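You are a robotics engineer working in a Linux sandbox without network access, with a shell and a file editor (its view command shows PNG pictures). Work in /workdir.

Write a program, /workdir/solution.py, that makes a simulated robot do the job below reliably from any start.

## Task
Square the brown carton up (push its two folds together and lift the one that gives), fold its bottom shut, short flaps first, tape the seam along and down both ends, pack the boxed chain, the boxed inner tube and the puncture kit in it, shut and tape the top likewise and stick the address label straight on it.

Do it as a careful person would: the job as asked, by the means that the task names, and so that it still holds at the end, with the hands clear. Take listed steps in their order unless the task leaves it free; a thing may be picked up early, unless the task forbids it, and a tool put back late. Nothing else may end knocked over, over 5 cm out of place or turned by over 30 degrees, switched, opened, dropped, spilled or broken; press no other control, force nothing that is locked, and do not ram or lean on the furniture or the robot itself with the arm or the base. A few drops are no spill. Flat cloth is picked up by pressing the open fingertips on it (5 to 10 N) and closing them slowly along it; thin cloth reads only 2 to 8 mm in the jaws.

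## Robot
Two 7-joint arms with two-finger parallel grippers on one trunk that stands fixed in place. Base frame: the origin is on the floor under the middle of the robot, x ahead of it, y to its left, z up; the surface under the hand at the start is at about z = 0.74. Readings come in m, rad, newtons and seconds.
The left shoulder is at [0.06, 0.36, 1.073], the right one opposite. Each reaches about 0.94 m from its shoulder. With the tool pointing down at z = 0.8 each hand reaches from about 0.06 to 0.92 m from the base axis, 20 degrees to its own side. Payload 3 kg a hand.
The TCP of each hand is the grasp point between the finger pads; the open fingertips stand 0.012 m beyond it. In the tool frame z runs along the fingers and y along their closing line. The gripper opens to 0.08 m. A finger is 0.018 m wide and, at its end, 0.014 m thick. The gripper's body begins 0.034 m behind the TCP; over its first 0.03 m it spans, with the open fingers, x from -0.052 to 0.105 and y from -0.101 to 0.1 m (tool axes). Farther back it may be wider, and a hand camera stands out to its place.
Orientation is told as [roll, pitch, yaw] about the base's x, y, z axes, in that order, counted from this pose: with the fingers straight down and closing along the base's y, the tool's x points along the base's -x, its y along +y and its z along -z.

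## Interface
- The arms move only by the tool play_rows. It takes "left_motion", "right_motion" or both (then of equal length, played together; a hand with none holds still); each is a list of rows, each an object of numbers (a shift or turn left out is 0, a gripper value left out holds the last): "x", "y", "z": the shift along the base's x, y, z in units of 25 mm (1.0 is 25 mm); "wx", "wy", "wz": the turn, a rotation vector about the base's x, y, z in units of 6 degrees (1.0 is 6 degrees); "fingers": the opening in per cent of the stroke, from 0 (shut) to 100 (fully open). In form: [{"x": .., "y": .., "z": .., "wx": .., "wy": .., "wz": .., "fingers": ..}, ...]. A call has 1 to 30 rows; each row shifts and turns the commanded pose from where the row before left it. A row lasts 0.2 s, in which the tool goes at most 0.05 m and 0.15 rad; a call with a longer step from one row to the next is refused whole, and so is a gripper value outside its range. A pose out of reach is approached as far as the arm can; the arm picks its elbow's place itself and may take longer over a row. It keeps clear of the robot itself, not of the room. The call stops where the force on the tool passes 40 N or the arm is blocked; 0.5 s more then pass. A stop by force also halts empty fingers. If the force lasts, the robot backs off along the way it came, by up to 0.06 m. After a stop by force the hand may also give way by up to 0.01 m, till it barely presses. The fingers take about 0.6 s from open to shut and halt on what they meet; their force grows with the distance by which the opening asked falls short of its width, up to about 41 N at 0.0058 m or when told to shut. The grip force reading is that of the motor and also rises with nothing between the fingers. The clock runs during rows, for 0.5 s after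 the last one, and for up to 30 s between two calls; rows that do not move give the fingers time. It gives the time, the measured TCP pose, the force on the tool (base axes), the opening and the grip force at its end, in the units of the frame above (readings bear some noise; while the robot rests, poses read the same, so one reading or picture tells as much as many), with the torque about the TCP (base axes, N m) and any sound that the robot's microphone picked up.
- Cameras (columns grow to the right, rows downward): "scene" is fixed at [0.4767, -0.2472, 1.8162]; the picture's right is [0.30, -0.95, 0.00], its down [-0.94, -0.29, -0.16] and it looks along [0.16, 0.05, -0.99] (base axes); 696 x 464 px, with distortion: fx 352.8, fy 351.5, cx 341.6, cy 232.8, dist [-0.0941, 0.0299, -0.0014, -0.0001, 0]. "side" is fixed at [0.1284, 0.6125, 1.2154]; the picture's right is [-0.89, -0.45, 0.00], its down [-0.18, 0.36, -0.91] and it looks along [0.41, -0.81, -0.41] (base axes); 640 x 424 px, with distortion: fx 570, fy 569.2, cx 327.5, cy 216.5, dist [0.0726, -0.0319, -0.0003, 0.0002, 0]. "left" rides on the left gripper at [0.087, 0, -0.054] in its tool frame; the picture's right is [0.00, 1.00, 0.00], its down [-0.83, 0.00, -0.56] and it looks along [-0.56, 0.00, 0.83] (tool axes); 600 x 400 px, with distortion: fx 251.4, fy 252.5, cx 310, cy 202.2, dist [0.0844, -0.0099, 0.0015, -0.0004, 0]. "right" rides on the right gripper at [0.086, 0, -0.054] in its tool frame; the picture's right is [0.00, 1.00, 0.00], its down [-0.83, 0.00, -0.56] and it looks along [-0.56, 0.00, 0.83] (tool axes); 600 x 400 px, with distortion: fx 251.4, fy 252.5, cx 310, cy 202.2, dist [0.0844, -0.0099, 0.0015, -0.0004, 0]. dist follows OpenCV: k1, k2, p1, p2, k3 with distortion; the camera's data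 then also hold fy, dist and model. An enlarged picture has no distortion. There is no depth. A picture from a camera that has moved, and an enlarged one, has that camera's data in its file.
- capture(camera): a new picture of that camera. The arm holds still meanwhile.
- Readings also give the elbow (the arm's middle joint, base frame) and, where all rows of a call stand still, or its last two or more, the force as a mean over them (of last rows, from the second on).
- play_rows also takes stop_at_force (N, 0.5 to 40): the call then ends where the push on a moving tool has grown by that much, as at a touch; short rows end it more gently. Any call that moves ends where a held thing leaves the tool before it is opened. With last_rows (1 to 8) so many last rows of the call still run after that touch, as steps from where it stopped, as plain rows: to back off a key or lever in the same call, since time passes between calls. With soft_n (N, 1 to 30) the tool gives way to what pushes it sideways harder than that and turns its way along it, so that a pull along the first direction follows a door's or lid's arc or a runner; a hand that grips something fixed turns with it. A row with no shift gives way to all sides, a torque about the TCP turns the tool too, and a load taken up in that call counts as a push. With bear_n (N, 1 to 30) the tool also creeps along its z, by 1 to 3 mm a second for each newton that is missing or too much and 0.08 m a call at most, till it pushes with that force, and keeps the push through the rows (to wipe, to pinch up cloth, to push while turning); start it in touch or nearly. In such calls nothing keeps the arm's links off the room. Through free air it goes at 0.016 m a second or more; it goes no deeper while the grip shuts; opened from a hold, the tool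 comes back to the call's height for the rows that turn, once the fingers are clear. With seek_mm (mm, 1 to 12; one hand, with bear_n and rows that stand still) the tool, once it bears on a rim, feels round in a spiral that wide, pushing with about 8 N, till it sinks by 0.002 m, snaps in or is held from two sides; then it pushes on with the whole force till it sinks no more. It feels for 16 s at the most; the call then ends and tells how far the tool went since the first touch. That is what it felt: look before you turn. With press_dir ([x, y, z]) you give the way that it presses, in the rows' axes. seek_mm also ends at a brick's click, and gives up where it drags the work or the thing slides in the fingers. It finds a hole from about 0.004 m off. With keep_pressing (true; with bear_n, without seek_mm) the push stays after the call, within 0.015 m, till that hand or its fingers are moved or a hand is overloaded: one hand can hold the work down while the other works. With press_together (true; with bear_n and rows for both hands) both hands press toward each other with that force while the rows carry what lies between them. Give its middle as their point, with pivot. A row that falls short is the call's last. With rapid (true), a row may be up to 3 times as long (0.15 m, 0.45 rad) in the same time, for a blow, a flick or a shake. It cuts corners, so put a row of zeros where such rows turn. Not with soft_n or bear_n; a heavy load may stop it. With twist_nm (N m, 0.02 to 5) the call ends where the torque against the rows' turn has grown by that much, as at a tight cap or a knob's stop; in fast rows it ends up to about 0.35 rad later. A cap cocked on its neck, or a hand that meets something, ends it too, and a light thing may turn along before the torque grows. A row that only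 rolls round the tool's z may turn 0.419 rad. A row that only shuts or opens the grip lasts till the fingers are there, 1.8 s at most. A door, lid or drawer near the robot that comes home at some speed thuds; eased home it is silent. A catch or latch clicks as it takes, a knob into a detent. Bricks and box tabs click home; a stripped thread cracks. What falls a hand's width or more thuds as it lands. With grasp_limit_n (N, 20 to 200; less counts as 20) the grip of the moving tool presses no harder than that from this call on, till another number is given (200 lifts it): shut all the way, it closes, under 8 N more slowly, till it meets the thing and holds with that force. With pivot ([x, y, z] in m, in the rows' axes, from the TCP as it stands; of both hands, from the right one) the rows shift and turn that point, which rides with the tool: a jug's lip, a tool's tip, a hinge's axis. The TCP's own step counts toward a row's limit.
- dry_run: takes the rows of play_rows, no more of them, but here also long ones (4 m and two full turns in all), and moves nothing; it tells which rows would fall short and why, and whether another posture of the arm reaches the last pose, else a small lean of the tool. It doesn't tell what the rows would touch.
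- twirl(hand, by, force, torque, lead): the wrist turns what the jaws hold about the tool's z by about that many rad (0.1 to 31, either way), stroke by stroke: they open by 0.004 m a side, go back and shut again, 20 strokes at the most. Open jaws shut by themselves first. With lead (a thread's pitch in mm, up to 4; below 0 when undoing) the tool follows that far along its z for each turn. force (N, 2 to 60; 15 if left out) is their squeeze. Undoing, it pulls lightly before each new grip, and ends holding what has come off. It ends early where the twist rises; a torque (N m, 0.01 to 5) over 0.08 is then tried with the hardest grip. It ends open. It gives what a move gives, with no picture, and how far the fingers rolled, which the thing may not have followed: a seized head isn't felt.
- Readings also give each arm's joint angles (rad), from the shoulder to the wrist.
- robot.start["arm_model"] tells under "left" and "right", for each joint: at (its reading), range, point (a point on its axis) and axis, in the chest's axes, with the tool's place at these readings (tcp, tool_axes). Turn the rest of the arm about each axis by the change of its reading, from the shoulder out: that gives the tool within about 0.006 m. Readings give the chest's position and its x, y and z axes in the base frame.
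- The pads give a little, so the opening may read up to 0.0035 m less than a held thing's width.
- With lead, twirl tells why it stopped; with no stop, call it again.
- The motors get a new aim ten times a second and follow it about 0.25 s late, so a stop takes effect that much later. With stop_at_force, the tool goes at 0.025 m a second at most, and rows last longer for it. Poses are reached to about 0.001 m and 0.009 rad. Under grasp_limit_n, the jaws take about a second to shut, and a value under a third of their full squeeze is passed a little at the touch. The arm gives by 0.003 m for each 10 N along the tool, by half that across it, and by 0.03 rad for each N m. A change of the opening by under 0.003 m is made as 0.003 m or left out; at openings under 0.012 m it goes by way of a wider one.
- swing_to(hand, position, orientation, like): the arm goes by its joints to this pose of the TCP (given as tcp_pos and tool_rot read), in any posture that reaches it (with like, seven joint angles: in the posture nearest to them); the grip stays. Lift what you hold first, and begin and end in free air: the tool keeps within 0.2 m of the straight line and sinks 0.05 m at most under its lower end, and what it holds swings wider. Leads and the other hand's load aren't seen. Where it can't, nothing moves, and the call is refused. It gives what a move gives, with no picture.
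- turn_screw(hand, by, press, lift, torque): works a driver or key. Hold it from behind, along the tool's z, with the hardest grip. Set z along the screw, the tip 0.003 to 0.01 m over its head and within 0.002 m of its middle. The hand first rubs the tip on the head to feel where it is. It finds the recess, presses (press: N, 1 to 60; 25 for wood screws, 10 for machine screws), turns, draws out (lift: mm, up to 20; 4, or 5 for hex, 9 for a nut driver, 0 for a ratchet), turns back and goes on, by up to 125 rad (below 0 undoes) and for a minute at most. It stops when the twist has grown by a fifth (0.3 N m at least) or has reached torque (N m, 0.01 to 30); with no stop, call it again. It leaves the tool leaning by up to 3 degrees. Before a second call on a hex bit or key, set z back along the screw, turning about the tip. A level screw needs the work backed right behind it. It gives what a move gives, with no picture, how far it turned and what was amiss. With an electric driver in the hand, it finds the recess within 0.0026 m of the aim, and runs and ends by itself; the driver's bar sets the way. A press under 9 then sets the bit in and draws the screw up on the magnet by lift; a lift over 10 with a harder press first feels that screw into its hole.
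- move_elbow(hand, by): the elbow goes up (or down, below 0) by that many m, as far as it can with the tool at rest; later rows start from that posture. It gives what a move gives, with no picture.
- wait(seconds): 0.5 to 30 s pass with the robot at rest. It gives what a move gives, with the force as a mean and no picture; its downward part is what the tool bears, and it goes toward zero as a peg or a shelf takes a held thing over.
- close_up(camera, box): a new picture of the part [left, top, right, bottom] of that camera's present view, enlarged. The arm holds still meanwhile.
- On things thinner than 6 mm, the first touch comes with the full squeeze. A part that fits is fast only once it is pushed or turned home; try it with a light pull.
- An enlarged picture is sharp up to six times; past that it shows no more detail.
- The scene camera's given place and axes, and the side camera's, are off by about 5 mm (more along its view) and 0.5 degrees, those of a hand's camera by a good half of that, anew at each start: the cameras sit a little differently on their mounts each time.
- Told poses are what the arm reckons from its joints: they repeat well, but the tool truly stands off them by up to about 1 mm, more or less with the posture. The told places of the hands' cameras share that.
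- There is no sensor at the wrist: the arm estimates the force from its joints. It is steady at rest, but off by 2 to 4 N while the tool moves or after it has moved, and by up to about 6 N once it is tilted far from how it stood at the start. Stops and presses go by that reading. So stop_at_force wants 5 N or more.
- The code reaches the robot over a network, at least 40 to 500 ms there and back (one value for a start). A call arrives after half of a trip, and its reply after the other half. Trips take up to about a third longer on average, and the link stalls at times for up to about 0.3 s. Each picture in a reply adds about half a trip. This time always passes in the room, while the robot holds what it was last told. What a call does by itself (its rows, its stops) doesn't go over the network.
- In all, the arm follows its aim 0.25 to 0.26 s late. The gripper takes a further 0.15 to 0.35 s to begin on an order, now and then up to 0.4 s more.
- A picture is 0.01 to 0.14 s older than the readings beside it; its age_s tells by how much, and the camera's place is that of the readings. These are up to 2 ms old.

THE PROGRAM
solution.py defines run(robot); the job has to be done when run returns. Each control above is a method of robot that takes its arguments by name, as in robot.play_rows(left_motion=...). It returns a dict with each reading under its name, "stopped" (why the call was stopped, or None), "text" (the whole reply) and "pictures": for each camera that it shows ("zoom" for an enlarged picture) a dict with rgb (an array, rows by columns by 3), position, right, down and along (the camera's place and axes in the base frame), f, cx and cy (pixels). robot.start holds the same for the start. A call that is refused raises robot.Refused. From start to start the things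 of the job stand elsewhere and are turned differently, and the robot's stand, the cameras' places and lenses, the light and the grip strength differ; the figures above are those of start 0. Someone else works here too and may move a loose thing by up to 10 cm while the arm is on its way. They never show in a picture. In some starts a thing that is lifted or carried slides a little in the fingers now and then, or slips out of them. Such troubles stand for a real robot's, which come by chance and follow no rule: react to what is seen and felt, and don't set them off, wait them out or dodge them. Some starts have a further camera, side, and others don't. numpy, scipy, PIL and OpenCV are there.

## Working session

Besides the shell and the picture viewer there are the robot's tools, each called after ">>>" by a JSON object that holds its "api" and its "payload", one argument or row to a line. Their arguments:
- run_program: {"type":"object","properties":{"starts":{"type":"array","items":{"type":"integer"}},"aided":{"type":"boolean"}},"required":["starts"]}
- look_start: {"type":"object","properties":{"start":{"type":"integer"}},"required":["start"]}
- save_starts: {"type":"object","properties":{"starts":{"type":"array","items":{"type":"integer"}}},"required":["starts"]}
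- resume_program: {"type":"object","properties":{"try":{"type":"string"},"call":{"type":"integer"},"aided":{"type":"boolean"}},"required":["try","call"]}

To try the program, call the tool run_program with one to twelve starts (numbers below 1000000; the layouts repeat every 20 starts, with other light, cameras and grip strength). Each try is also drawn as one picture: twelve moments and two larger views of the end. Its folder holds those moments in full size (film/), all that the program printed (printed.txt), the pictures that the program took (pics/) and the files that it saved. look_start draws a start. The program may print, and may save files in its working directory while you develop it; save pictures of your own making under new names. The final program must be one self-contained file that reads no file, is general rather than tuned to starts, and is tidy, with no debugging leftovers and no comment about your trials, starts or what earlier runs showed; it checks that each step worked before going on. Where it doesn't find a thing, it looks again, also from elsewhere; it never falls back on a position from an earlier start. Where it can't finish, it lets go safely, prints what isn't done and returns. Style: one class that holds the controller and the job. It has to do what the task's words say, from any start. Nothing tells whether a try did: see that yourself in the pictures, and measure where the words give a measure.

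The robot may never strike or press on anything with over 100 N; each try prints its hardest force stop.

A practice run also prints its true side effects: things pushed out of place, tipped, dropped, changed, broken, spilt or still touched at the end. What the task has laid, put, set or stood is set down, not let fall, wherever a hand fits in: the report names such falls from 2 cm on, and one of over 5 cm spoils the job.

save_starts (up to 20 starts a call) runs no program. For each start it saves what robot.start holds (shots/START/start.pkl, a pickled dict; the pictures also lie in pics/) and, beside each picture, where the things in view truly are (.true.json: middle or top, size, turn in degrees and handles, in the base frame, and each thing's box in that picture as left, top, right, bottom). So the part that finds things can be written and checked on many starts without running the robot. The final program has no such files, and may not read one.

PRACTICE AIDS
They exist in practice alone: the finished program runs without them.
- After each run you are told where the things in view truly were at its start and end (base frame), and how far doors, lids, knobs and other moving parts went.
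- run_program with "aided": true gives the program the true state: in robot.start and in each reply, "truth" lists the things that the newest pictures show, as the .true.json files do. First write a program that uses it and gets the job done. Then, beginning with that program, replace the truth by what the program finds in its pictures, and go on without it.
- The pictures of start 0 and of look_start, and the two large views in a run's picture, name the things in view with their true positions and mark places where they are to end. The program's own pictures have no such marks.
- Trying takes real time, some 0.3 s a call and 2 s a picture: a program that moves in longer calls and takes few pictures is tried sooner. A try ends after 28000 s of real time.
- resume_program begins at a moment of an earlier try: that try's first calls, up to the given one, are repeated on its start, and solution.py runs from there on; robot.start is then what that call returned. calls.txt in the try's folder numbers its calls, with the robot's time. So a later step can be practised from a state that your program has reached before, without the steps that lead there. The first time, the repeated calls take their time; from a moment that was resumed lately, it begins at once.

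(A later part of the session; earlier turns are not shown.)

>>> {"api": "run_program", "payload": {
  "starts": [10,11,12,13,14,15,16,17,18,19],
  "aided": true
}}

```text
start 10: the program ran to its end; ended at 13 s after 12 calls; force stops 0; side effects: none; picture: runs/045_start10/film.png
truly, at the start (base frame, m): brown carton middle [0.633, -0.061, 0.742], turned -70.0 degrees; boxed chain middle [0.592, 0.245, 0.757], turned 1.0 degrees; brown carton inside top [0.596, -0.074, 0.819], turned -70.0 degrees; boxed inner tube middle [0.591, 0.325, 0.766], turned 1.0 degrees; puncture kit middle [0.594, 0.165, 0.756], turned 1.0 degrees; address label middle [0.797, -0.349, 0.815], turned -97.0 degrees; order tray middle [0.592, 0.245, 0.747], turned -89.0 degrees; brown carton back bottom flap middle [0.605, -0.23, 0.751], turned to 0.3 degrees (shut 90.0, open 0.0); brown carton right bottom flap middle [0.621, -0.262, 0.744], turned to -0.0 degrees (shut 90.0, open 0.0); brown carton back wall middle [0.684, -0.202, 0.751], turned to 178.0 degrees (shut 90.0, open 0.0); brown carton front bottom flap middle [0.554, -0.089, 0.742], turned to 0.0 degrees (shut 90.0, open 0.0); brown carton right wall middle [0.696, -0.235, 0.744], turned to 2.0 degrees (shut 90.0, open 0.0); brown carton left bottom flap middle [0.546, -0.055, 0.749], turned to 0.0 degrees (shut 90.0, open 0.0); red tape gun middle [0.602, -0.485, 0.769], turned -102.0 degrees; brown carton left wall middle [0.621, -0.028, 0.749], turned to 2.0 degrees (shut 90.0, open 0.0); brown carton back top flap middle [0.763, -0.173, 0.751], turned to 0.0 degrees (shut 90.0, open 0.0)
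truly, at the end (base frame, m): brown carton middle [0.633, -0.061, 0.742], turned -70.0 degrees; boxed chain middle [0.592, 0.245, 0.757], turned 1.0 degrees; brown carton inside top [0.596, -0.074, 0.819], turned -70.0 degrees; boxed inner tube middle [0.591, 0.325, 0.766], turned 1.0 degrees; puncture kit middle [0.594, 0.165, 0.756], turned 1.0 degrees; address label middle [0.797, -0.349, 0.815], turned -97.0 degrees; red tape gun middle [0.602, -0.485, 0.769], turned -102.0 degrees; order tray middle [0.592, 0.245, 0.747], turned -89.0 degrees; brown carton right bottom flap middle [0.621, -0.262, 0.744], turned to -0.0 degrees (shut 90.0, open 0.0); brown carton back bottom flap middle [0.605, -0.23, 0.751], turned to 0.3 degrees (shut 90.0, open 0.0); brown carton left wall middle [0.621, -0.028, 0.749], turned to 2.0 degrees (shut 90.0, open 0.0); brown carton left bottom flap middle [0.546, -0.055, 0.749], turned to 0.0 degrees (shut 90.0, open 0.0); brown carton left top flap middle [0.697, -0.001, 0.749], turned to 0.0 degrees (shut 90.0, open 0.0); brown carton right wall middle [0.696, -0.235, 0.744], turned to 2.0 degrees (shut 90.0, open 0.0); brown carton back wall middle [0.684, -0.202, 0.751], turned to 178.0 degrees (shut 90.0, open 0.0); brown carton front bottom flap middle [0.554, -0.089, 0.742], turned to 0.0 degrees (shut 90.0, open 0.0)
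truly, parts that move: brown carton back bottom flap turns from 90 (shut) to 0 (open) degrees: 0.3 at the start, 0.3 to 0.3 on the way, 0.3 at the end; brown carton right bottom flap turns from 90 (shut) to 0 (open) degrees: -0 at the start, -0 to -0 on the way, -0 at the end; brown carton back wall turns from 90 (shut) to 0 (open) degrees: 178 at the start, 178 to 178 on the way, 178 at the end; brown carton front bottom flap turns from 90 (shut) to 0 (open) degrees: 0 at the start, 0 to 0 on the way, 0 at the end; brown carton right wall turns from 90 (shut) to 0 (open) degrees: 2 at the start, 2 to 2 on the way, 2 at the end; brown carton left bottom flap turns from 90 (shut) to 0 (open) degrees: 0 at the start, 0 to 0 on the way, 0 at the end; brown carton left wall turns from 90 (shut) to 0 (open) degrees: 2 at the start, 2 to 2 on the way, 2 at the end; brown carton back top flap turns from 90 (shut) to 0 (open) degrees: 0 at the start, 0 to 0 on the way, 0 at the end

start 11: the program ran to its end; ended at 11 s after 12 calls; force stops 0; side effects: none; picture: runs/045_start11/film.png
truly, at the start (base frame, m): brown carton middle [0.583, -0.038, 0.742], turned -109.0 degrees; boxed chain middle [0.551, 0.284, 0.757], turned 5.0 degrees; brown carton inside top [0.545, -0.025, 0.818], turned -109.0 degrees; boxed inner tube middle [0.544, 0.363, 0.766], turned 5.0 degrees; puncture kit middle [0.558, 0.204, 0.756], turned 5.0 degrees; address label middle [0.775, -0.292, 0.815], turned -81.0 degrees; brown carton back top flap middle [0.614, -0.207, 0.751], turned to 0.0 degrees (shut 90.0, open 0.0); order tray middle [0.551, 0.284, 0.747], turned -85.0 degrees; brown carton right top flap middle [0.599, -0.239, 0.744], turned to -0.0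 degrees (shut 90.0, open 0.0); label feeder middle [0.8, -0.288, 0.777], turned -81.0 degrees; brown carton back wall middle [0.535, -0.18, 0.751], turned to 178.0 degrees (shut 90.0, open 0.0); brown carton right wall middle [0.524, -0.214, 0.744], turned to 2.0 degrees (shut 90.0, open 0.0); brown carton front top flap middle [0.662, -0.065, 0.742], turned to 0.0 degrees (shut 90.0, open 0.0); brown carton left top flap middle [0.67, -0.03, 0.748], turned to 0.0 degrees (shut 90.0, open 0.0); folded orange t-shirt middle [0.809, 0.357, 0.771], turned -89.0 degrees; brown carton back bottom flap middle [0.455, -0.153, 0.751], turned to 0.0 degrees (shut 90.0, open 0.0)
truly, at the end (base frame, m): brown carton middle [0.583, -0.038, 0.742], turned -109.0 degrees; boxed chain middle [0.551, 0.284, 0.757], turned 5.0 degrees; brown carton inside top [0.545, -0.025, 0.818], turned -109.0 degrees; boxed inner tube middle [0.544, 0.363, 0.766], turned 5.0 degrees; puncture kit middle [0.558, 0.204, 0.756], turned 5.0 degrees; address label middle [0.775, -0.292, 0.815], turned -81.0 degrees; red tape gun middle [0.533, -0.474, 0.769], turned -89.0 degrees; brown carton left bottom flap middle [0.518, 0.021, 0.748], turned to 0.0 degrees (shut 90.0, open 0.0); order tray middle [0.551, 0.284, 0.747], turned -85.0 degrees; brown carton left wall middle [0.594, -0.005, 0.748], turned to 2.0 degrees (shut 90.0, open 0.0); brown carton front bottom flap middle [0.503, -0.011, 0.742], turned to 0.0 degrees (shut 90.0, open 0.0); brown carton right top flap middle [0.599, -0.239, 0.744], turned to -0.0 degrees (shut 90.0, open 0.0); brown carton right wall middle [0.524, -0.214, 0.744], turned to 2.0 degrees (shut 90.0, open 0.0); brown carton back top flap middle [0.614, -0.207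, 0.751], turned to 0.0 degrees (shut 90.0, open 0.0); brown carton left top flap middle [0.67, -0.03, 0.748], turned to 0.0 degrees (shut 90.0, open 0.0); brown carton back wall middle [0.535, -0.18, 0.751], turned to 178.0 degrees (shut 90.0, open 0.0)
truly, parts that move: brown carton back top flap turns from 90 (shut) to 0 (open) degrees: 0 at the start, 0 to 0 on the way, 0 at the end; brown carton right top flap turns from 90 (shut) to 0 (open) degrees: -0 at the start, -0 to -0 on the way, -0 at the end; brown carton back wall turns from 90 (shut) to 0 (open) degrees: 178 at the start, 178 to 178 on the way, 178 at the end; brown carton right wall turns from 90 (shut) to 0 (open) degrees: 2 at the start, 2 to 2 on the way, 2 at the end; brown carton front top flap turns from 90 (shut) to 0 (open) degrees: 0 at the start, 0 to 0 on the way, 0 at the end; brown carton left top flap turns from 90 (shut) to 0 (open) degrees: 0 at the start, 0 to 0 on the way, 0 at the end; brown carton back bottom flap turns from 90 (shut) to 0 (open) degrees: 0 at the start, 0 to 0 on the way, 0 at the end; brown carton left wall turns from 90 (shut) to 0 (open) degrees: 2 at the start, 2 to 2 on the way, 2 at the end

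start 12: the program ran to its end; ended at 12 s after 12 calls; force stops 0; side effects: none; picture: runs/045_start12/film.png
truly, at the start (base frame, m): brown carton middle [0.471, -0.118, 0.742], turned -86.0 degrees; boxed chain middle [0.448, 0.166, 0.757], turned -8.0 degrees; brown carton inside top [0.431, -0.121, 0.818], turned -86.0 degrees; boxed inner tube middle [0.459, 0.245, 0.766], turned -8.0 degrees; puncture kit middle [0.437, 0.087, 0.756], turned -8.0 degrees; address label middle [0.669, -0.346, 0.815], turned -93.0 degrees; brown carton back wall middle [0.48, -0.268, 0.751], turned to 178.0 degrees (shut 90.0, open 0.0); brown carton right wall middle [0.482, -0.303, 0.744], turned to 2.0 degrees (shut 90.0, open 0.0); brown carton back bottom flap middle [0.396, -0.273, 0.751], turned to 0.0 degrees (shut 90.0, open 0.0); brown carton right bottom flap middle [0.402, -0.308, 0.744], turned to -0.0 degrees (shut 90.0, open 0.0); brown carton back top flap middle [0.564, -0.262, 0.751], turned to 0.0 degrees (shut 90.0, open 0.0); brown carton right top flap middle [0.562, -0.298, 0.744], turned to -0.0 degrees (shut 90.0, open 0.0); folded orange t-shirt middle [0.71, 0.257, 0.771], turned -89.0 degrees; folded orange t-shirt middle [0.718, 0.262, 0.75], turned -91.0 degrees; order tray middle [0.448, 0.166, 0.747], turned -98.0 degrees; brown carton front bottom flap middle [0.387, -0.123, 0.742], turned to 0.0 degrees (shut 90.0, open 0.0)
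truly, at the end (base frame, m): brown carton middle [0.471, -0.118, 0.742], turned -86.0 degrees; boxed chain middle [0.448, 0.166, 0.757], turned -8.0 degrees; brown carton inside top [0.431, -0.121, 0.818], turned -86.0 degrees; boxed inner tube middle [0.459, 0.245, 0.766], turned -8.0 degrees; puncture kit middle [0.437, 0.087, 0.756], turned -8.0 degrees; address label middle [0.669, -0.346, 0.815], turned -93.0 degrees; label feeder middle [0.695, -0.348, 0.777], turned -93.0 degrees; brown carton right top flap middle [0.562, -0.298, 0.744], turned to -0.0 degrees (shut 90.0, open 0.0); order tray middle [0.448, 0.166, 0.747], turned -98.0 degrees; brown carton right wall middle [0.482, -0.303, 0.744], turned to 2.0 degrees (shut 90.0, open 0.0); brown carton back top flap middle [0.564, -0.262, 0.751], turned to 0.0 degrees (shut 90.0, open 0.0); brown carton back wall middle [0.48, -0.268, 0.751], turned to 178.0 degrees (shut 90.0, open 0.0); folded orange t-shirt middle [0.71, 0.257, 0.771], turned -89.0 degrees; brown carton right bottom flap middle [0.402, -0.308, 0.744], turned to -0.0 degrees (shut 90.0, open 0.0); folded orange t-shirt middle [0.718, 0.262, 0.75], turned -91.0 degrees; brown carton back bottom flap middle [0.396, -0.273, 0.751], turned to 0.0 degrees (shut 90.0, open 0.0)
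truly, parts that move: brown carton back wall turns from 90 (shut) to 0 (open) degrees: 178 at the start, 178 to 178 on the way, 178 at the end; brown carton right wall turns from 90 (shut) to 0 (open) degrees: 2 at the start, 2 to 2 on the way, 2 at the end; brown carton back bottom flap turns from 90 (shut) to 0 (open) degrees: 0 at the start, 0 to 0 on the way, 0 at the end; brown carton right bottom flap turns from 90 (shut) to 0 (open) degrees: -0 at the start, -0 to -0 on the way, -0 at the end; brown carton back top flap turns from 90 (shut) to 0 (open) degrees: 0 at the start, 0 to 0 on the way, 0 at the end; brown carton right top flap turns from 90 (shut) to 0 (open) degrees: -0 at the start, -0 to -0 on the way, -0 at the end; brown carton front bottom flap turns from 90 (shut) to 0 (open) degrees: 0 at the start, 0 to 0 on the way, 0 at the end; brown carton left top flap turns from 90 (shut) to 0 (open) degrees: 0 at the start, 0 to 0 on the way, 0 at the end

start 13: the program ran to its end; ended at 12 s after 12 calls; force stops 0; side effects: none; picture: runs/045_start13/film.png
truly, at the start (base frame, m): brown carton middle [0.564, -0.147, 0.742], turned -89.0 degrees; boxed chain middle [0.539, 0.122, 0.757], turned -9.0 degrees; brown carton inside top [0.524, -0.148, 0.818], turned -89.0 degrees; boxed inner tube middle [0.552, 0.201, 0.766], turned -9.0 degrees; puncture kit middle [0.527, 0.043, 0.756], turned -9.0 degrees; address label middle [0.774, -0.43, 0.815], turned -81.0 degrees; order tray middle [0.539, 0.122, 0.747], turned -99.0 degrees; brown carton back wall middle [0.567, -0.297, 0.751], turned to 178.0 degrees (shut 90.0, open 0.0); brown carton right wall middle [0.567, -0.332, 0.744], turned to 2.0 degrees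 (shut 90.0, open 0.0); brown carton right bottom flap middle [0.487, -0.333, 0.744], turned to -0.0 degrees (shut 90.0, open 0.0); brown carton back bottom flap middle [0.483, -0.298, 0.751], turned to 0.0 degrees (shut 90.0, open 0.0); brown carton right top flap middle [0.647, -0.33, 0.744], turned to -0.0 degrees (shut 90.0, open 0.0); brown carton back top flap middle [0.65, -0.295, 0.751], turned to 0.0 degrees (shut 90.0, open 0.0); label feeder middle [0.799, -0.426, 0.777], turned -81.0 degrees; folded orange t-shirt middle [0.81, 0.207, 0.771], turned -89.0 degrees; red tape gun middle [0.538, -0.601, 0.769], turned -76.0 degrees
truly, at the end (base frame, m): brown carton middle [0.564, -0.147, 0.742], turned -89.0 degrees; boxed chain middle [0.539, 0.122, 0.757], turned -9.0 degrees; brown carton inside top [0.524, -0.148, 0.818], turned -89.0 degrees; boxed inner tube middle [0.552, 0.201, 0.766], turned -9.0 degrees; puncture kit middle [0.527, 0.043, 0.756], turned -9.0 degrees; address label middle [0.774, -0.43, 0.815], turned -81.0 degrees; order tray middle [0.539, 0.122, 0.747], turned -99.0 degrees; brown carton right wall middle [0.567, -0.332, 0.744], turned to 2.0 degrees (shut 90.0, open 0.0); brown carton back wall middle [0.567, -0.297, 0.751], turned to 178.0 degrees (shut 90.0, open 0.0); brown carton right bottom flap middle [0.487, -0.333, 0.744], turned to -0.0 degrees (shut 90.0, open 0.0); brown carton right top flap middle [0.647, -0.33, 0.744], turned to -0.0 degrees (shut 90.0, open 0.0); brown carton back bottom flap middle [0.483, -0.298, 0.751], turned to 0.0 degrees (shut 90.0, open 0.0); brown carton back top flap middle [0.65, -0.295, 0.751], turned to 0.0 degrees (shut 90.0, open 0.0); red tape gun middle [0.538, -0.601, 0.769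], turned -76.0 degrees; label feeder middle [0.799, -0.426, 0.777], turned -81.0 degrees; folded orange t-shirt middle [0.81, 0.207, 0.771], turned -89.0 degrees
truly, parts that move: brown carton back wall turns from 90 (shut) to 0 (open) degrees: 178 at the start, 178 to 178 on the way, 178 at the end; brown carton right wall turns from 90 (shut) to 0 (open) degrees: 2 at the start, 2 to 2 on the way, 2 at the end; brown carton right bottom flap turns from 90 (shut) to 0 (open) degrees: -0 at the start, -0 to -0 on the way, -0 at the end; brown carton back bottom flap turns from 90 (shut) to 0 (open) degrees: 0 at the start, 0 to 0 on the way, 0 at the end; brown carton right top flap turns from 90 (shut) to 0 (open) degrees: -0 at the start, -0 to -0 on the way, -0 at the end; brown carton back top flap turns from 90 (shut) to 0 (open) degrees: 0 at the start, 0 to 0 on the way, 0 at the end

start 14: the program ran to its end; ended at 15 s after 12 calls; force stops 0; side effects: none; picture: runs/045_start14/film.png
truly, at the start (base frame, m): brown carton middle [0.569, -0.099, 0.742], turned -86.0 degrees; boxed chain middle [0.553, 0.209, 0.757], turned 4.0 degrees; brown carton inside top [0.53, -0.102, 0.819], turned -86.0 degrees; boxed inner tube middle [0.547, 0.289, 0.766], turned 4.0 degrees; puncture kit middle [0.56, 0.129, 0.756], turned 4.0 degrees; address label middle [0.744, -0.305, 0.815], turned -98.0 degrees; brown carton back wall middle [0.579, -0.249, 0.751], turned to 178.0 degrees (shut 90.0, open 0.0); brown carton back top flap middle [0.663, -0.244, 0.751], turned to 0.0 degrees (shut 90.0, open 0.0); brown carton right wall middle [0.581, -0.284, 0.744], turned to 2.0 degrees (shut 90.0, open 0.0); brown carton right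 top flap middle [0.661, -0.279, 0.744], turned to 0.0 degrees (shut 90.0, open 0.0); brown carton back bottom flap middle [0.495, -0.254, 0.751], turned to 0.0 degrees (shut 90.0, open 0.0); order tray middle [0.553, 0.209, 0.747], turned -86.0 degrees; brown carton right bottom flap middle [0.501, -0.289, 0.744], turned to -0.0 degrees (shut 90.0, open 0.0); label feeder middle [0.769, -0.309, 0.777], turned -98.0 degrees; brown carton front top flap middle [0.653, -0.094, 0.742], turned to 0.0 degrees (shut 90.0, open 0.0); brown carton left wall middle [0.567, -0.064, 0.749], turned to 2.0 degrees (shut 90.0, open 0.0)
truly, at the end (base frame, m): brown carton middle [0.569, -0.099, 0.742], turned -86.0 degrees; boxed chain middle [0.553, 0.209, 0.757], turned 4.0 degrees; brown carton inside top [0.53, -0.102, 0.819], turned -86.0 degrees; boxed inner tube middle [0.547, 0.289, 0.766], turned 4.0 degrees; puncture kit middle [0.56, 0.129, 0.756], turned 4.0 degrees; address label middle [0.744, -0.305, 0.815], turned -98.0 degrees; order tray middle [0.553, 0.209, 0.747], turned -86.0 degrees; red tape gun middle [0.543, -0.515, 0.769], turned -98.0 degrees; brown carton right wall middle [0.581, -0.284, 0.744], turned to 2.0 degrees (shut 90.0, open 0.0); brown carton right bottom flap middle [0.501, -0.289, 0.744], turned to -0.0 degrees (shut 90.0, open 0.0); brown carton back wall middle [0.579, -0.249, 0.751], turned to 178.0 degrees (shut 90.0, open 0.0); brown carton back bottom flap middle [0.495, -0.254, 0.751], turned to 0.0 degrees (shut 90.0, open 0.0); brown carton right top flap middle [0.661, -0.279, 0.744], turned to 0.0 degrees (shut 90.0, open 0.0); brown carton back top flap middle [0.663, -0.244, 0.751], turned to 0.0 degrees (shut 90.0, open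 0.0); label feeder middle [0.769, -0.309, 0.777], turned -98.0 degrees; brown carton left wall middle [0.567, -0.064, 0.749], turned to 2.0 degrees (shut 90.0, open 0.0)
truly, parts that move: brown carton back wall turns from 90 (shut) to 0 (open) degrees: 178 at the start, 178 to 178 on the way, 178 at the end; brown carton back top flap turns from 90 (shut) to 0 (open) degrees: 0 at the start, 0 to 0 on the way, 0 at the end; brown carton right wall turns from 90 (shut) to 0 (open) degrees: 2 at the start, 2 to 2 on the way, 2 at the end; brown carton right top flap turns from 90 (shut) to 0 (open) degrees: 0 at the start, 0 to 0 on the way, 0 at the end; brown carton back bottom flap turns from 90 (shut) to 0 (open) degrees: 0 at the start, 0 to 0 on the way, 0 at the end; brown carton right bottom flap turns from 90 (shut) to 0 (open) degrees: -0 at the start, -0 to -0 on the way, -0 at the end; brown carton front top flap turns from 90 (shut) to 0 (open) degrees: 0 at the start, 0 to 0 on the way, 0 at the end; brown carton left wall turns from 90 (shut) to 0 (open) degrees: 2 at the start, 2 to 2 on the way, 2 at the end

start 15: the program ran to its end; ended at 12 s after 12 calls; force stops 0; side effects: none; picture: runs/045_start15/film.png
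truly, at the start (base frame, m): brown carton middle [0.56, -0.155, 0.742], turned -90.0 degrees; boxed chain middle [0.555, 0.12, 0.757], turned 0.0 degrees; brown carton inside top [0.52, -0.155, 0.818], turned -90.0 degrees; boxed inner tube middle [0.555, 0.2, 0.766], turned 0.0 degrees; puncture kit middle [0.555, 0.04, 0.756], turned 0.0 degrees; address label middle [0.754, -0.43, 0.815], turned -90.0 degrees; brown carton back bottom flap middle [0.476, -0.305, 0.751], turned to 0.0 degrees (shut 90.0, open 0.0); brown carton back wall middle [0.56, -0.305, 0.751], turned to 178.0 degrees (shut 90.0, open 0.0); order tray middle [0.555, 0.12, 0.747], turned -90.0 degrees; brown carton back top flap middle [0.644, -0.305, 0.751], turned to 0.0 degrees (shut 90.0, open 0.0); brown carton front bottom flap middle [0.476, -0.155, 0.742], turned to 0.0 degrees (shut 90.0, open 0.0); folded orange t-shirt middle [0.81, 0.207, 0.771], turned -89.0 degrees; brown carton left bottom flap middle [0.48, -0.12, 0.748], turned to 0.0 degrees (shut 90.0, open 0.0); brown carton left wall middle [0.56, -0.12, 0.748], turned to 2.0 degrees (shut 90.0, open 0.0); brown carton front top flap middle [0.644, -0.155, 0.742], turned to 0.0 degrees (shut 90.0, open 0.0); folded orange t-shirt middle [0.818, 0.212, 0.75], turned -91.0 degrees
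truly, at the end (base frame, m): brown carton middle [0.56, -0.155, 0.742], turned -90.0 degrees; boxed chain middle [0.555, 0.12, 0.757], turned 0.0 degrees; brown carton inside top [0.52, -0.155, 0.818], turned -90.0 degrees; boxed inner tube middle [0.555, 0.2, 0.766], turned 0.0 degrees; puncture kit middle [0.555, 0.04, 0.756], turned 0.0 degrees; address label middle [0.754, -0.43, 0.815], turned -90.0 degrees; order tray middle [0.555, 0.12, 0.747], turned -90.0 degrees; brown carton right wall middle [0.56, -0.34, 0.744], turned to 2.0 degrees (shut 90.0, open 0.0); brown carton back wall middle [0.56, -0.305, 0.751], turned to 178.0 degrees (shut 90.0, open 0.0); brown carton right bottom flap middle [0.48, -0.34, 0.744], turned to -0.0 degrees (shut 90.0, open 0.0); brown carton right top flap middle [0.64, -0.34, 0.744], turned to -0.0 degrees (shut 90.0, open 0.0); brown carton back bottom flap middle [0.476, -0.305, 0.751], turned to 0.0 degrees (shut 90.0, open 0.0); brown carton back top flap middle [0.644, -0.305, 0.751], turned to 0.0 degrees (shut 90.0, open 0.0); label feeder middle [0.78, -0.43, 0.777], turned -90.0 degrees; red tape gun middle [0.536, -0.609, 0.769], turned -90.0 degrees; folded orange t-shirt middle [0.81, 0.207, 0.771], turned -89.0 degrees
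truly, parts that move: brown carton back bottom flap turns from 90 (shut) to 0 (open) degrees: 0 at the start, 0 to 0 on the way, 0 at the end; brown carton back wall turns from 90 (shut) to 0 (open) degrees: 178 at the start, 178 to 178 on the way, 178 at the end; brown carton back top flap turns from 90 (shut) to 0 (open) degrees: 0 at the start, 0 to 0 on the way, 0 at the end; brown carton front bottom flap turns from 90 (shut) to 0 (open) degrees: 0 at the start, 0 to 0 on the way, 0 at the end; brown carton left bottom flap turns from 90 (shut) to 0 (open) degrees: 0 at the start, 0 to 0 on the way, 0 at the end; brown carton left wall turns from 90 (shut) to 0 (open) degrees: 2 at the start, 2 to 2 on the way, 2 at the end; brown carton front top flap turns from 90 (shut) to 0 (open) degrees: 0 at the start, 0 to 0 on the way, 0 at the end; brown carton left top flap turns from 90 (shut) to 0 (open) degrees: 0 at the start, 0 to 0 on the way, 0 at the end

start 16: the program ran to its end; ended at 12 s after 12 calls; force stops 0; side effects: none; picture: runs/045_start16/film.png
truly, at the start (base frame, m): brown carton middle [0.466, -0.153, 0.742], turned -86.0 degrees; boxed chain middle [0.478, 0.116, 0.757], turned -2.0 degrees; brown carton inside top [0.427, -0.155, 0.818], turned -86.0 degrees; boxed inner tube middle [0.48, 0.196, 0.766], turned -2.0 degrees; puncture kit middle [0.475, 0.036, 0.756], turned -2.0 degrees; address label middle [0.699, -0.442, 0.815], turned -70.0 degrees; brown carton back wall middle [0.477, -0.302, 0.751], turned to 178.0 degrees (shut 90.0, open 0.0); brown carton back bottom flap middle [0.393, -0.308, 0.751], turned to 0.0 degrees (shut 90.0, open 0.0); brown carton back top flap middle [0.56, -0.296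, 0.751], turned to 0.0 degrees (shut 90.0, open 0.0); brown carton left wall middle [0.464, -0.117, 0.748], turned to 2.0 degrees (shut 90.0, open 0.0); brown carton front bottom flap middle [0.383, -0.158, 0.742], turned to 0.0 degrees (shut 90.0, open 0.0); brown carton front top flap middle [0.55, -0.147, 0.742], turned to 0.0 degrees (shut 90.0, open 0.0); brown carton left bottom flap middle [0.384, -0.123, 0.748], turned to 0.0 degrees (shut 90.0, open 0.0); brown carton left top flap middle [0.544, -0.112, 0.748], turned to 0.0 degrees (shut 90.0, open 0.0); order tray middle [0.478, 0.116, 0.747], turned -92.0 degrees; folded orange t-shirt middle [0.76, 0.207, 0.771], turned -89.0 degrees
truly, at the end (base frame, m): brown carton middle [0.466, -0.153, 0.742], turned -86.0 degrees; boxed chain middle [0.478, 0.116, 0.757], turned -2.0 degrees; brown carton inside top [0.427, -0.155, 0.818], turned -86.0 degrees; boxed inner tube middle [0.48, 0.196, 0.766], turned -2.0 degrees; puncture kit middle [0.475, 0.036, 0.756], turned -2.0 degrees; address label middle [0.699, -0.442, 0.815], turned -70.0 degrees; brown carton right top flap middle [0.559, -0.332, 0.744], turned to -0.0 degrees (shut 90.0, open 0.0); order tray middle [0.478, 0.116, 0.747], turned -92.0 degrees; brown carton back top flap middle [0.56, -0.296, 0.751], turned to 0.0 degrees (shut 90.0, open 0.0); brown carton right wall middle [0.479, -0.337, 0.744], turned to 2.0 degrees (shut 90.0, open 0.0); label feeder middle [0.724, -0.433, 0.777], turned -70.0 degrees; brown carton back wall middle [0.477, -0.302, 0.751], turned to 178.0 degrees (shut 90.0, open 0.0); brown carton right bottom flap middle [0.399, -0.343, 0.744], turned to -0.0 degrees (shut 90.0, open 0.0); folded orange t-shirt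 middle [0.76, 0.207, 0.771], turned -89.0 degrees; brown carton back bottom flap middle [0.393, -0.308, 0.751], turned to 0.0 degrees (shut 90.0, open 0.0); folded orange t-shirt middle [0.768, 0.212, 0.75], turned -91.0 degrees
truly, parts that move: brown carton back wall turns from 90 (shut) to 0 (open) degrees: 178 at the start, 178 to 178 on the way, 178 at the end; brown carton back bottom flap turns from 90 (shut) to 0 (open) degrees: 0 at the start, 0 to 0 on the way, 0 at the end; brown carton back top flap turns from 90 (shut) to 0 (open) degrees: 0 at the start, 0 to 0 on the way, 0 at the end; brown carton left wall turns from 90 (shut) to 0 (open) degrees: 2 at the start, 2 to 2 on the way, 2 at the end; brown carton front bottom flap turns from 90 (shut) to 0 (open) degrees: 0 at the start, 0 to 0 on the way, 0 at the end; brown carton front top flap turns from 90 (shut) to 0 (open) degrees: 0 at the start, 0 to 0 on the way, 0 at the end; brown carton left bottom flap turns from 90 (shut) to 0 (open) degrees: 0 at the start, 0 to 0 on the way, 0 at the end; brown carton left top flap turns from 90 (shut) to 0 (open) degrees: 0 at the start, 0 to 0 on the way, 0 at the end

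start 17: the program ran to its end; ended at 13 s after 12 calls; force stops 0; side effects: none; picture: runs/045_start17/film.png
truly, at the start (base frame, m): brown carton middle [0.673, -0.154, 0.742], turned -85.0 degrees; boxed chain middle [0.64, 0.183, 0.757], turned 1.0 degrees; brown carton inside top [0.633, -0.158, 0.818], turned -85.0 degrees; boxed inner tube middle [0.639, 0.263, 0.766], turned 1.0 degrees; puncture kit middle [0.642, 0.103, 0.756], turned 1.0 degrees; address label middle [0.839, -0.353, 0.815], turned -84.0 degrees; brown carton back bottom flap middle [0.602, -0.311, 0.751], turned to 0.0 degrees (shut 90.0, open 0.0); brown carton right bottom flap middle [0.609, -0.346, 0.744], turned to -0.0 degrees (shut 90.0, open 0.0); brown carton back wall middle [0.686, -0.304, 0.751], turned to 178.0 degrees (shut 90.0, open 0.0); brown carton front bottom flap middle [0.589, -0.162, 0.742], turned to 0.0 degrees (shut 90.0, open 0.0); brown carton right wall middle [0.689, -0.339, 0.744], turned to 2.0 degrees (shut 90.0, open 0.0); order tray middle [0.64, 0.183, 0.747], turned -89.0 degrees; brown carton left bottom flap middle [0.59, -0.126, 0.748], turned to 0.0 degrees (shut 90.0, open 0.0); brown carton left wall middle [0.669, -0.119, 0.748], turned to 2.0 degrees (shut 90.0, open 0.0); brown carton back top flap middle [0.769, -0.296, 0.751], turned to 0.0 degrees (shut 90.0, open 0.0); brown carton right top flap middle [0.768, -0.332, 0.744], turned to -0.0 degrees (shut 90.0, open 0.0)
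truly, at the end (base frame, m): brown carton middle [0.673, -0.154, 0.742], turned -85.0 degrees; boxed chain middle [0.64, 0.183, 0.757], turned 1.0 degrees; brown carton inside top [0.633, -0.158, 0.818], turned -85.0 degrees; boxed inner tube middle [0.639, 0.263, 0.766], turned 1.0 degrees; puncture kit middle [0.642, 0.103, 0.756], turned 1.0 degrees; address label middle [0.839, -0.353, 0.815], turned -84.0 degrees; brown carton right bottom flap middle [0.609, -0.346, 0.744], turned to -0.0 degrees (shut 90.0, open 0.0); brown carton back bottom flap middle [0.602, -0.311, 0.751], turned to 0.0 degrees (shut 90.0, open 0.0); order tray middle [0.64, 0.183, 0.747], turned -89.0 degrees; brown carton right wall middle [0.689, -0.339, 0.744], turned to 2.0 degrees (shut 90.0, open 0.0); brown carton back wall middle [0.686, -0.304, 0.751], turned to 178.0 degrees (shut 90.0, open 0.0); red tape gun middle [0.631, -0.573, 0.769], turned -86.0 degrees; brown carton right top flap middle [0.768, -0.332, 0.744], turned to -0.0 degrees (shut 90.0, open 0.0); brown carton back top flap middle [0.769, -0.296, 0.751], turned to 0.0 degrees (shut 90.0, open 0.0); brown carton front bottom flap middle [0.589, -0.162, 0.742], turned to 0.0 degrees (shut 90.0, open 0.0); brown carton left bottom flap middle [0.59, -0.126, 0.748], turned to 0.0 degrees (shut 90.0, open 0.0)
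truly, parts that move: brown carton back bottom flap turns from 90 (shut) to 0 (open) degrees: 0 at the start, 0 to 0 on the way, 0 at the end; brown carton right bottom flap turns from 90 (shut) to 0 (open) degrees: -0 at the start, -0 to -0 on the way, -0 at the end; brown carton back wall turns from 90 (shut) to 0 (open) degrees: 178 at the start, 178 to 178 on the way, 178 at the end; brown carton front bottom flap turns from 90 (shut) to 0 (open) degrees: 0 at the start, 0 to 0 on the way, 0 at the end; brown carton right wall turns from 90 (shut) to 0 (open) degrees: 2 at the start, 2 to 2 on the way, 2 at the end; brown carton left bottom flap turns from 90 (shut) to 0 (open) degrees: 0 at the start, 0 to 0 on the way, 0 at the end; brown carton left wall turns from 90 (shut) to 0 (open) degrees: 2 at the start, 2 to 2 on the way, 2 at the end; brown carton back top flap turns from 90 (shut) to 0 (open) degrees: 0 at the start, 0 to 0 on the way, 0 at the end

start 18: the program ran to its end; ended at 14 s after 12 calls; force stops 0; side effects: none; picture: runs/045_start18/film.png
truly, at the start (base frame, m): brown carton middle [0.52, -0.026, 0.742], turned -85.0 degrees; boxed chain middle [0.491, 0.268, 0.757], turned 9.0 degrees; brown carton inside top [0.48, -0.029, 0.818], turned -85.0 degrees; boxed inner tube middle [0.479, 0.347, 0.766], turned 9.0 degrees; puncture kit middle [0.503, 0.189, 0.756], turned 9.0 degrees; address label middle [0.715, -0.259, 0.815], turned -114.0 degrees; brown carton back wall middle [0.533, -0.175, 0.751], turned to 178.0 degrees (shut 90.0, open 0.0); brown carton back top flap middle [0.616, -0.168, 0.751], turned to 0.0 degrees (shut 90.0, open 0.0); order tray middle [0.491, 0.268, 0.747], turned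 -81.0 degrees; brown carton right wall middle [0.536, -0.21, 0.744], turned to 2.0 degrees (shut 90.0, open 0.0); brown carton right top flap middle [0.615, -0.203, 0.744], turned to -0.0 degrees (shut 90.0, open 0.0); brown carton back bottom flap middle [0.449, -0.182, 0.751], turned to 0.0 degrees (shut 90.0, open 0.0); brown carton right bottom flap middle [0.456, -0.217, 0.744], turned to -0.0 degrees (shut 90.0, open 0.0); brown carton front top flap middle [0.603, -0.019, 0.742], turned to 0.0 degrees (shut 90.0, open 0.0); brown carton left wall middle [0.517, 0.009, 0.748], turned to 2.0 degrees (shut 90.0, open 0.0); label feeder middle [0.739, -0.27, 0.777], turned -114.0 degrees
truly, at the end (base frame, m): brown carton middle [0.52, -0.026, 0.742], turned -85.0 degrees; boxed chain middle [0.491, 0.268, 0.757], turned 9.0 degrees; brown carton inside top [0.48, -0.029, 0.818], turned -85.0 degrees; boxed inner tube middle [0.479, 0.347, 0.766], turned 9.0 degrees; puncture kit middle [0.503, 0.189, 0.756], turned 9.0 degrees; address label middle [0.715, -0.259, 0.815], turned -114.0 degrees; red tape gun middle [0.475, -0.456, 0.769], turned -102.0 degrees; brown carton left top flap middle [0.596, 0.016, 0.748], turned to 0.0 degrees (shut 90.0, open 0.0); brown carton left wall middle [0.517, 0.009, 0.748], turned to 2.0 degrees (shut 90.0, open 0.0); order tray middle [0.491, 0.268, 0.747], turned -81.0 degrees; brown carton front top flap middle [0.603, -0.019, 0.742], turned to 0.0 degrees (shut 90.0, open 0.0); brown carton left bottom flap middle [0.437, 0.002, 0.748], turned to 0.0 degrees (shut 90.0, open 0.0); label feeder middle [0.739, -0.27, 0.777], turned -114.0 degrees; brown carton right wall middle [0.536, -0.21, 0.744], turned to 2.0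 degrees (shut 90.0, open 0.0); brown carton right top flap middle [0.615, -0.203, 0.744], turned to -0.0 degrees (shut 90.0, open 0.0); brown carton right bottom flap middle [0.456, -0.217, 0.744], turned to -0.0 degrees (shut 90.0, open 0.0)
truly, parts that move: brown carton back wall turns from 90 (shut) to 0 (open) degrees: 178 at the start, 178 to 178 on the way, 178 at the end; brown carton back top flap turns from 90 (shut) to 0 (open) degrees: 0 at the start, 0 to 0 on the way, 0 at the end; brown carton right wall turns from 90 (shut) to 0 (open) degrees: 2 at the start, 2 to 2 on the way, 2 at the end; brown carton right top flap turns from 90 (shut) to 0 (open) degrees: -0 at the start, -0 to -0 on the way, -0 at the end; brown carton back bottom flap turns from 90 (shut) to 0 (open) degrees: 0 at the start, 0 to 0 on the way, 0 at the end; brown carton right bottom flap turns from 90 (shut) to 0 (open) degrees: -0 at the start, -0 to -0 on the way, -0 at the end; brown carton front top flap turns from 90 (shut) to 0 (open) degrees: 0 at the start, 0 to 0 on the way, 0 at the end; brown carton left wall turns from 90 (shut) to 0 (open) degrees: 2 at the start, 2 to 2 on the way, 2 at the end

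start 19: the program ran to its end; ended at 15 s after 12 calls; force stops 0; side effects: none; picture: runs/045_start19/film.png
truly, at the start (base frame, m): brown carton middle [0.612, -0.005, 0.742], turned -67.0 degrees; boxed chain middle [0.577, 0.29, 0.757], turned -5.0 degrees; brown carton inside top [0.576, -0.021, 0.818], turned -67.0 degrees; boxed inner tube middle [0.584, 0.37, 0.766], turned -5.0 degrees; puncture kit middle [0.57, 0.211, 0.756], turned -5.0 degrees; address label middle [0.825, -0.304, 0.815], turned -80.0 degrees; order tray middle [0.577, 0.29, 0.747], turned -95.0 degrees; brown carton back bottom flap middle [0.594, -0.176, 0.751], turned to 0.0 degrees (shut 90.0, open 0.0); brown carton right bottom flap middle [0.611, -0.207, 0.744], turned to -0.0 degrees (shut 90.0, open 0.0); brown carton back wall middle [0.671, -0.143, 0.751], turned to 178.0 degrees (shut 90.0, open 0.0); brown carton right wall middle [0.685, -0.176, 0.744], turned to 2.0 degrees (shut 90.0, open 0.0); brown carton back top flap middle [0.748, -0.11, 0.751], turned to 0.0 degrees (shut 90.0, open 0.0); brown carton right top flap middle [0.758, -0.144, 0.744], turned to -0.0 degrees (shut 90.0, open 0.0); label feeder middle [0.85, -0.299, 0.777], turned -80.0 degrees; brown carton front bottom flap middle [0.535, -0.038, 0.742], turned to 0.0 degrees (shut 90.0, open 0.0); brown carton left bottom flap middle [0.525, -0.004, 0.748], turned to 0.0 degrees (shut 90.0, open 0.0)
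truly, at the end (base frame, m): brown carton middle [0.612, -0.005, 0.742], turned -67.0 degrees; boxed chain middle [0.577, 0.29, 0.757], turned -5.0 degrees; brown carton inside top [0.576, -0.021, 0.818], turned -67.0 degrees; boxed inner tube middle [0.584, 0.37, 0.766], turned -5.0 degrees; puncture kit middle [0.57, 0.211, 0.756], turned -5.0 degrees; address label middle [0.825, -0.304, 0.815], turned -80.0 degrees; red tape gun middle [0.554, -0.452, 0.769], turned -84.0 degrees; brown carton left wall middle [0.598, 0.027, 0.748], turned to 2.0 degrees (shut 90.0, open 0.0); brown carton left top flap middle [0.672, 0.058, 0.748], turned to 0.0 degrees (shut 90.0, open 0.0); brown carton left bottom flap middle [0.525, -0.004, 0.748], turned to 0.0 degrees (shut 90.0, open 0.0); order tray middle [0.577, 0.29, 0.747], turned -95.0 degrees; brown carton front top flap middle [0.689, 0.028, 0.742], turned to 0.0 degrees (shut 90.0, open 0.0); brown carton front bottom flap middle [0.535, -0.038, 0.742], turned to 0.0 degrees (shut 90.0, open 0.0); brown carton right bottom flap middle [0.611, -0.207, 0.744], turned to -0.0 degrees (shut 90.0, open 0.0); brown carton back bottom flap middle [0.594, -0.176, 0.751], turned to 0.0 degrees (shut 90.0, open 0.0); brown carton right wall middle [0.685, -0.176, 0.744], turned to 2.0 degrees (shut 90.0, open 0.0)
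truly, parts that move: brown carton back bottom flap turns from 90 (shut) to 0 (open) degrees: 0 at the start, 0 to 0 on the way, 0 at the end; brown carton right bottom flap turns from 90 (shut) to 0 (open) degrees: -0 at the start, -0 to -0 on the way, -0 at the end; brown carton back wall turns from 90 (shut) to 0 (open) degrees: 178 at the start, 178 to 178 on the way, 178 at the end; brown carton right wall turns from 90 (shut) to 0 (open) degrees: 2 at the start, 2 to 2 on the way, 2 at the end; brown carton back top flap turns from 90 (shut) to 0 (open) degrees: 0 at the start, 0 to 0 on the way, 0 at the end; brown carton right top flap turns from 90 (shut) to 0 (open) degrees: -0 at the start, -0 to -0 on the way, -0 at the end; brown carton front bottom flap turns from 90 (shut) to 0 (open) degrees: 0 at the start, 0 to 0 on the way, 0 at the end; brown carton left bottom flap turns from 90 (shut) to 0 (open) degrees: 0 at the start, 0 to 0 on the way, 0 at the end
```

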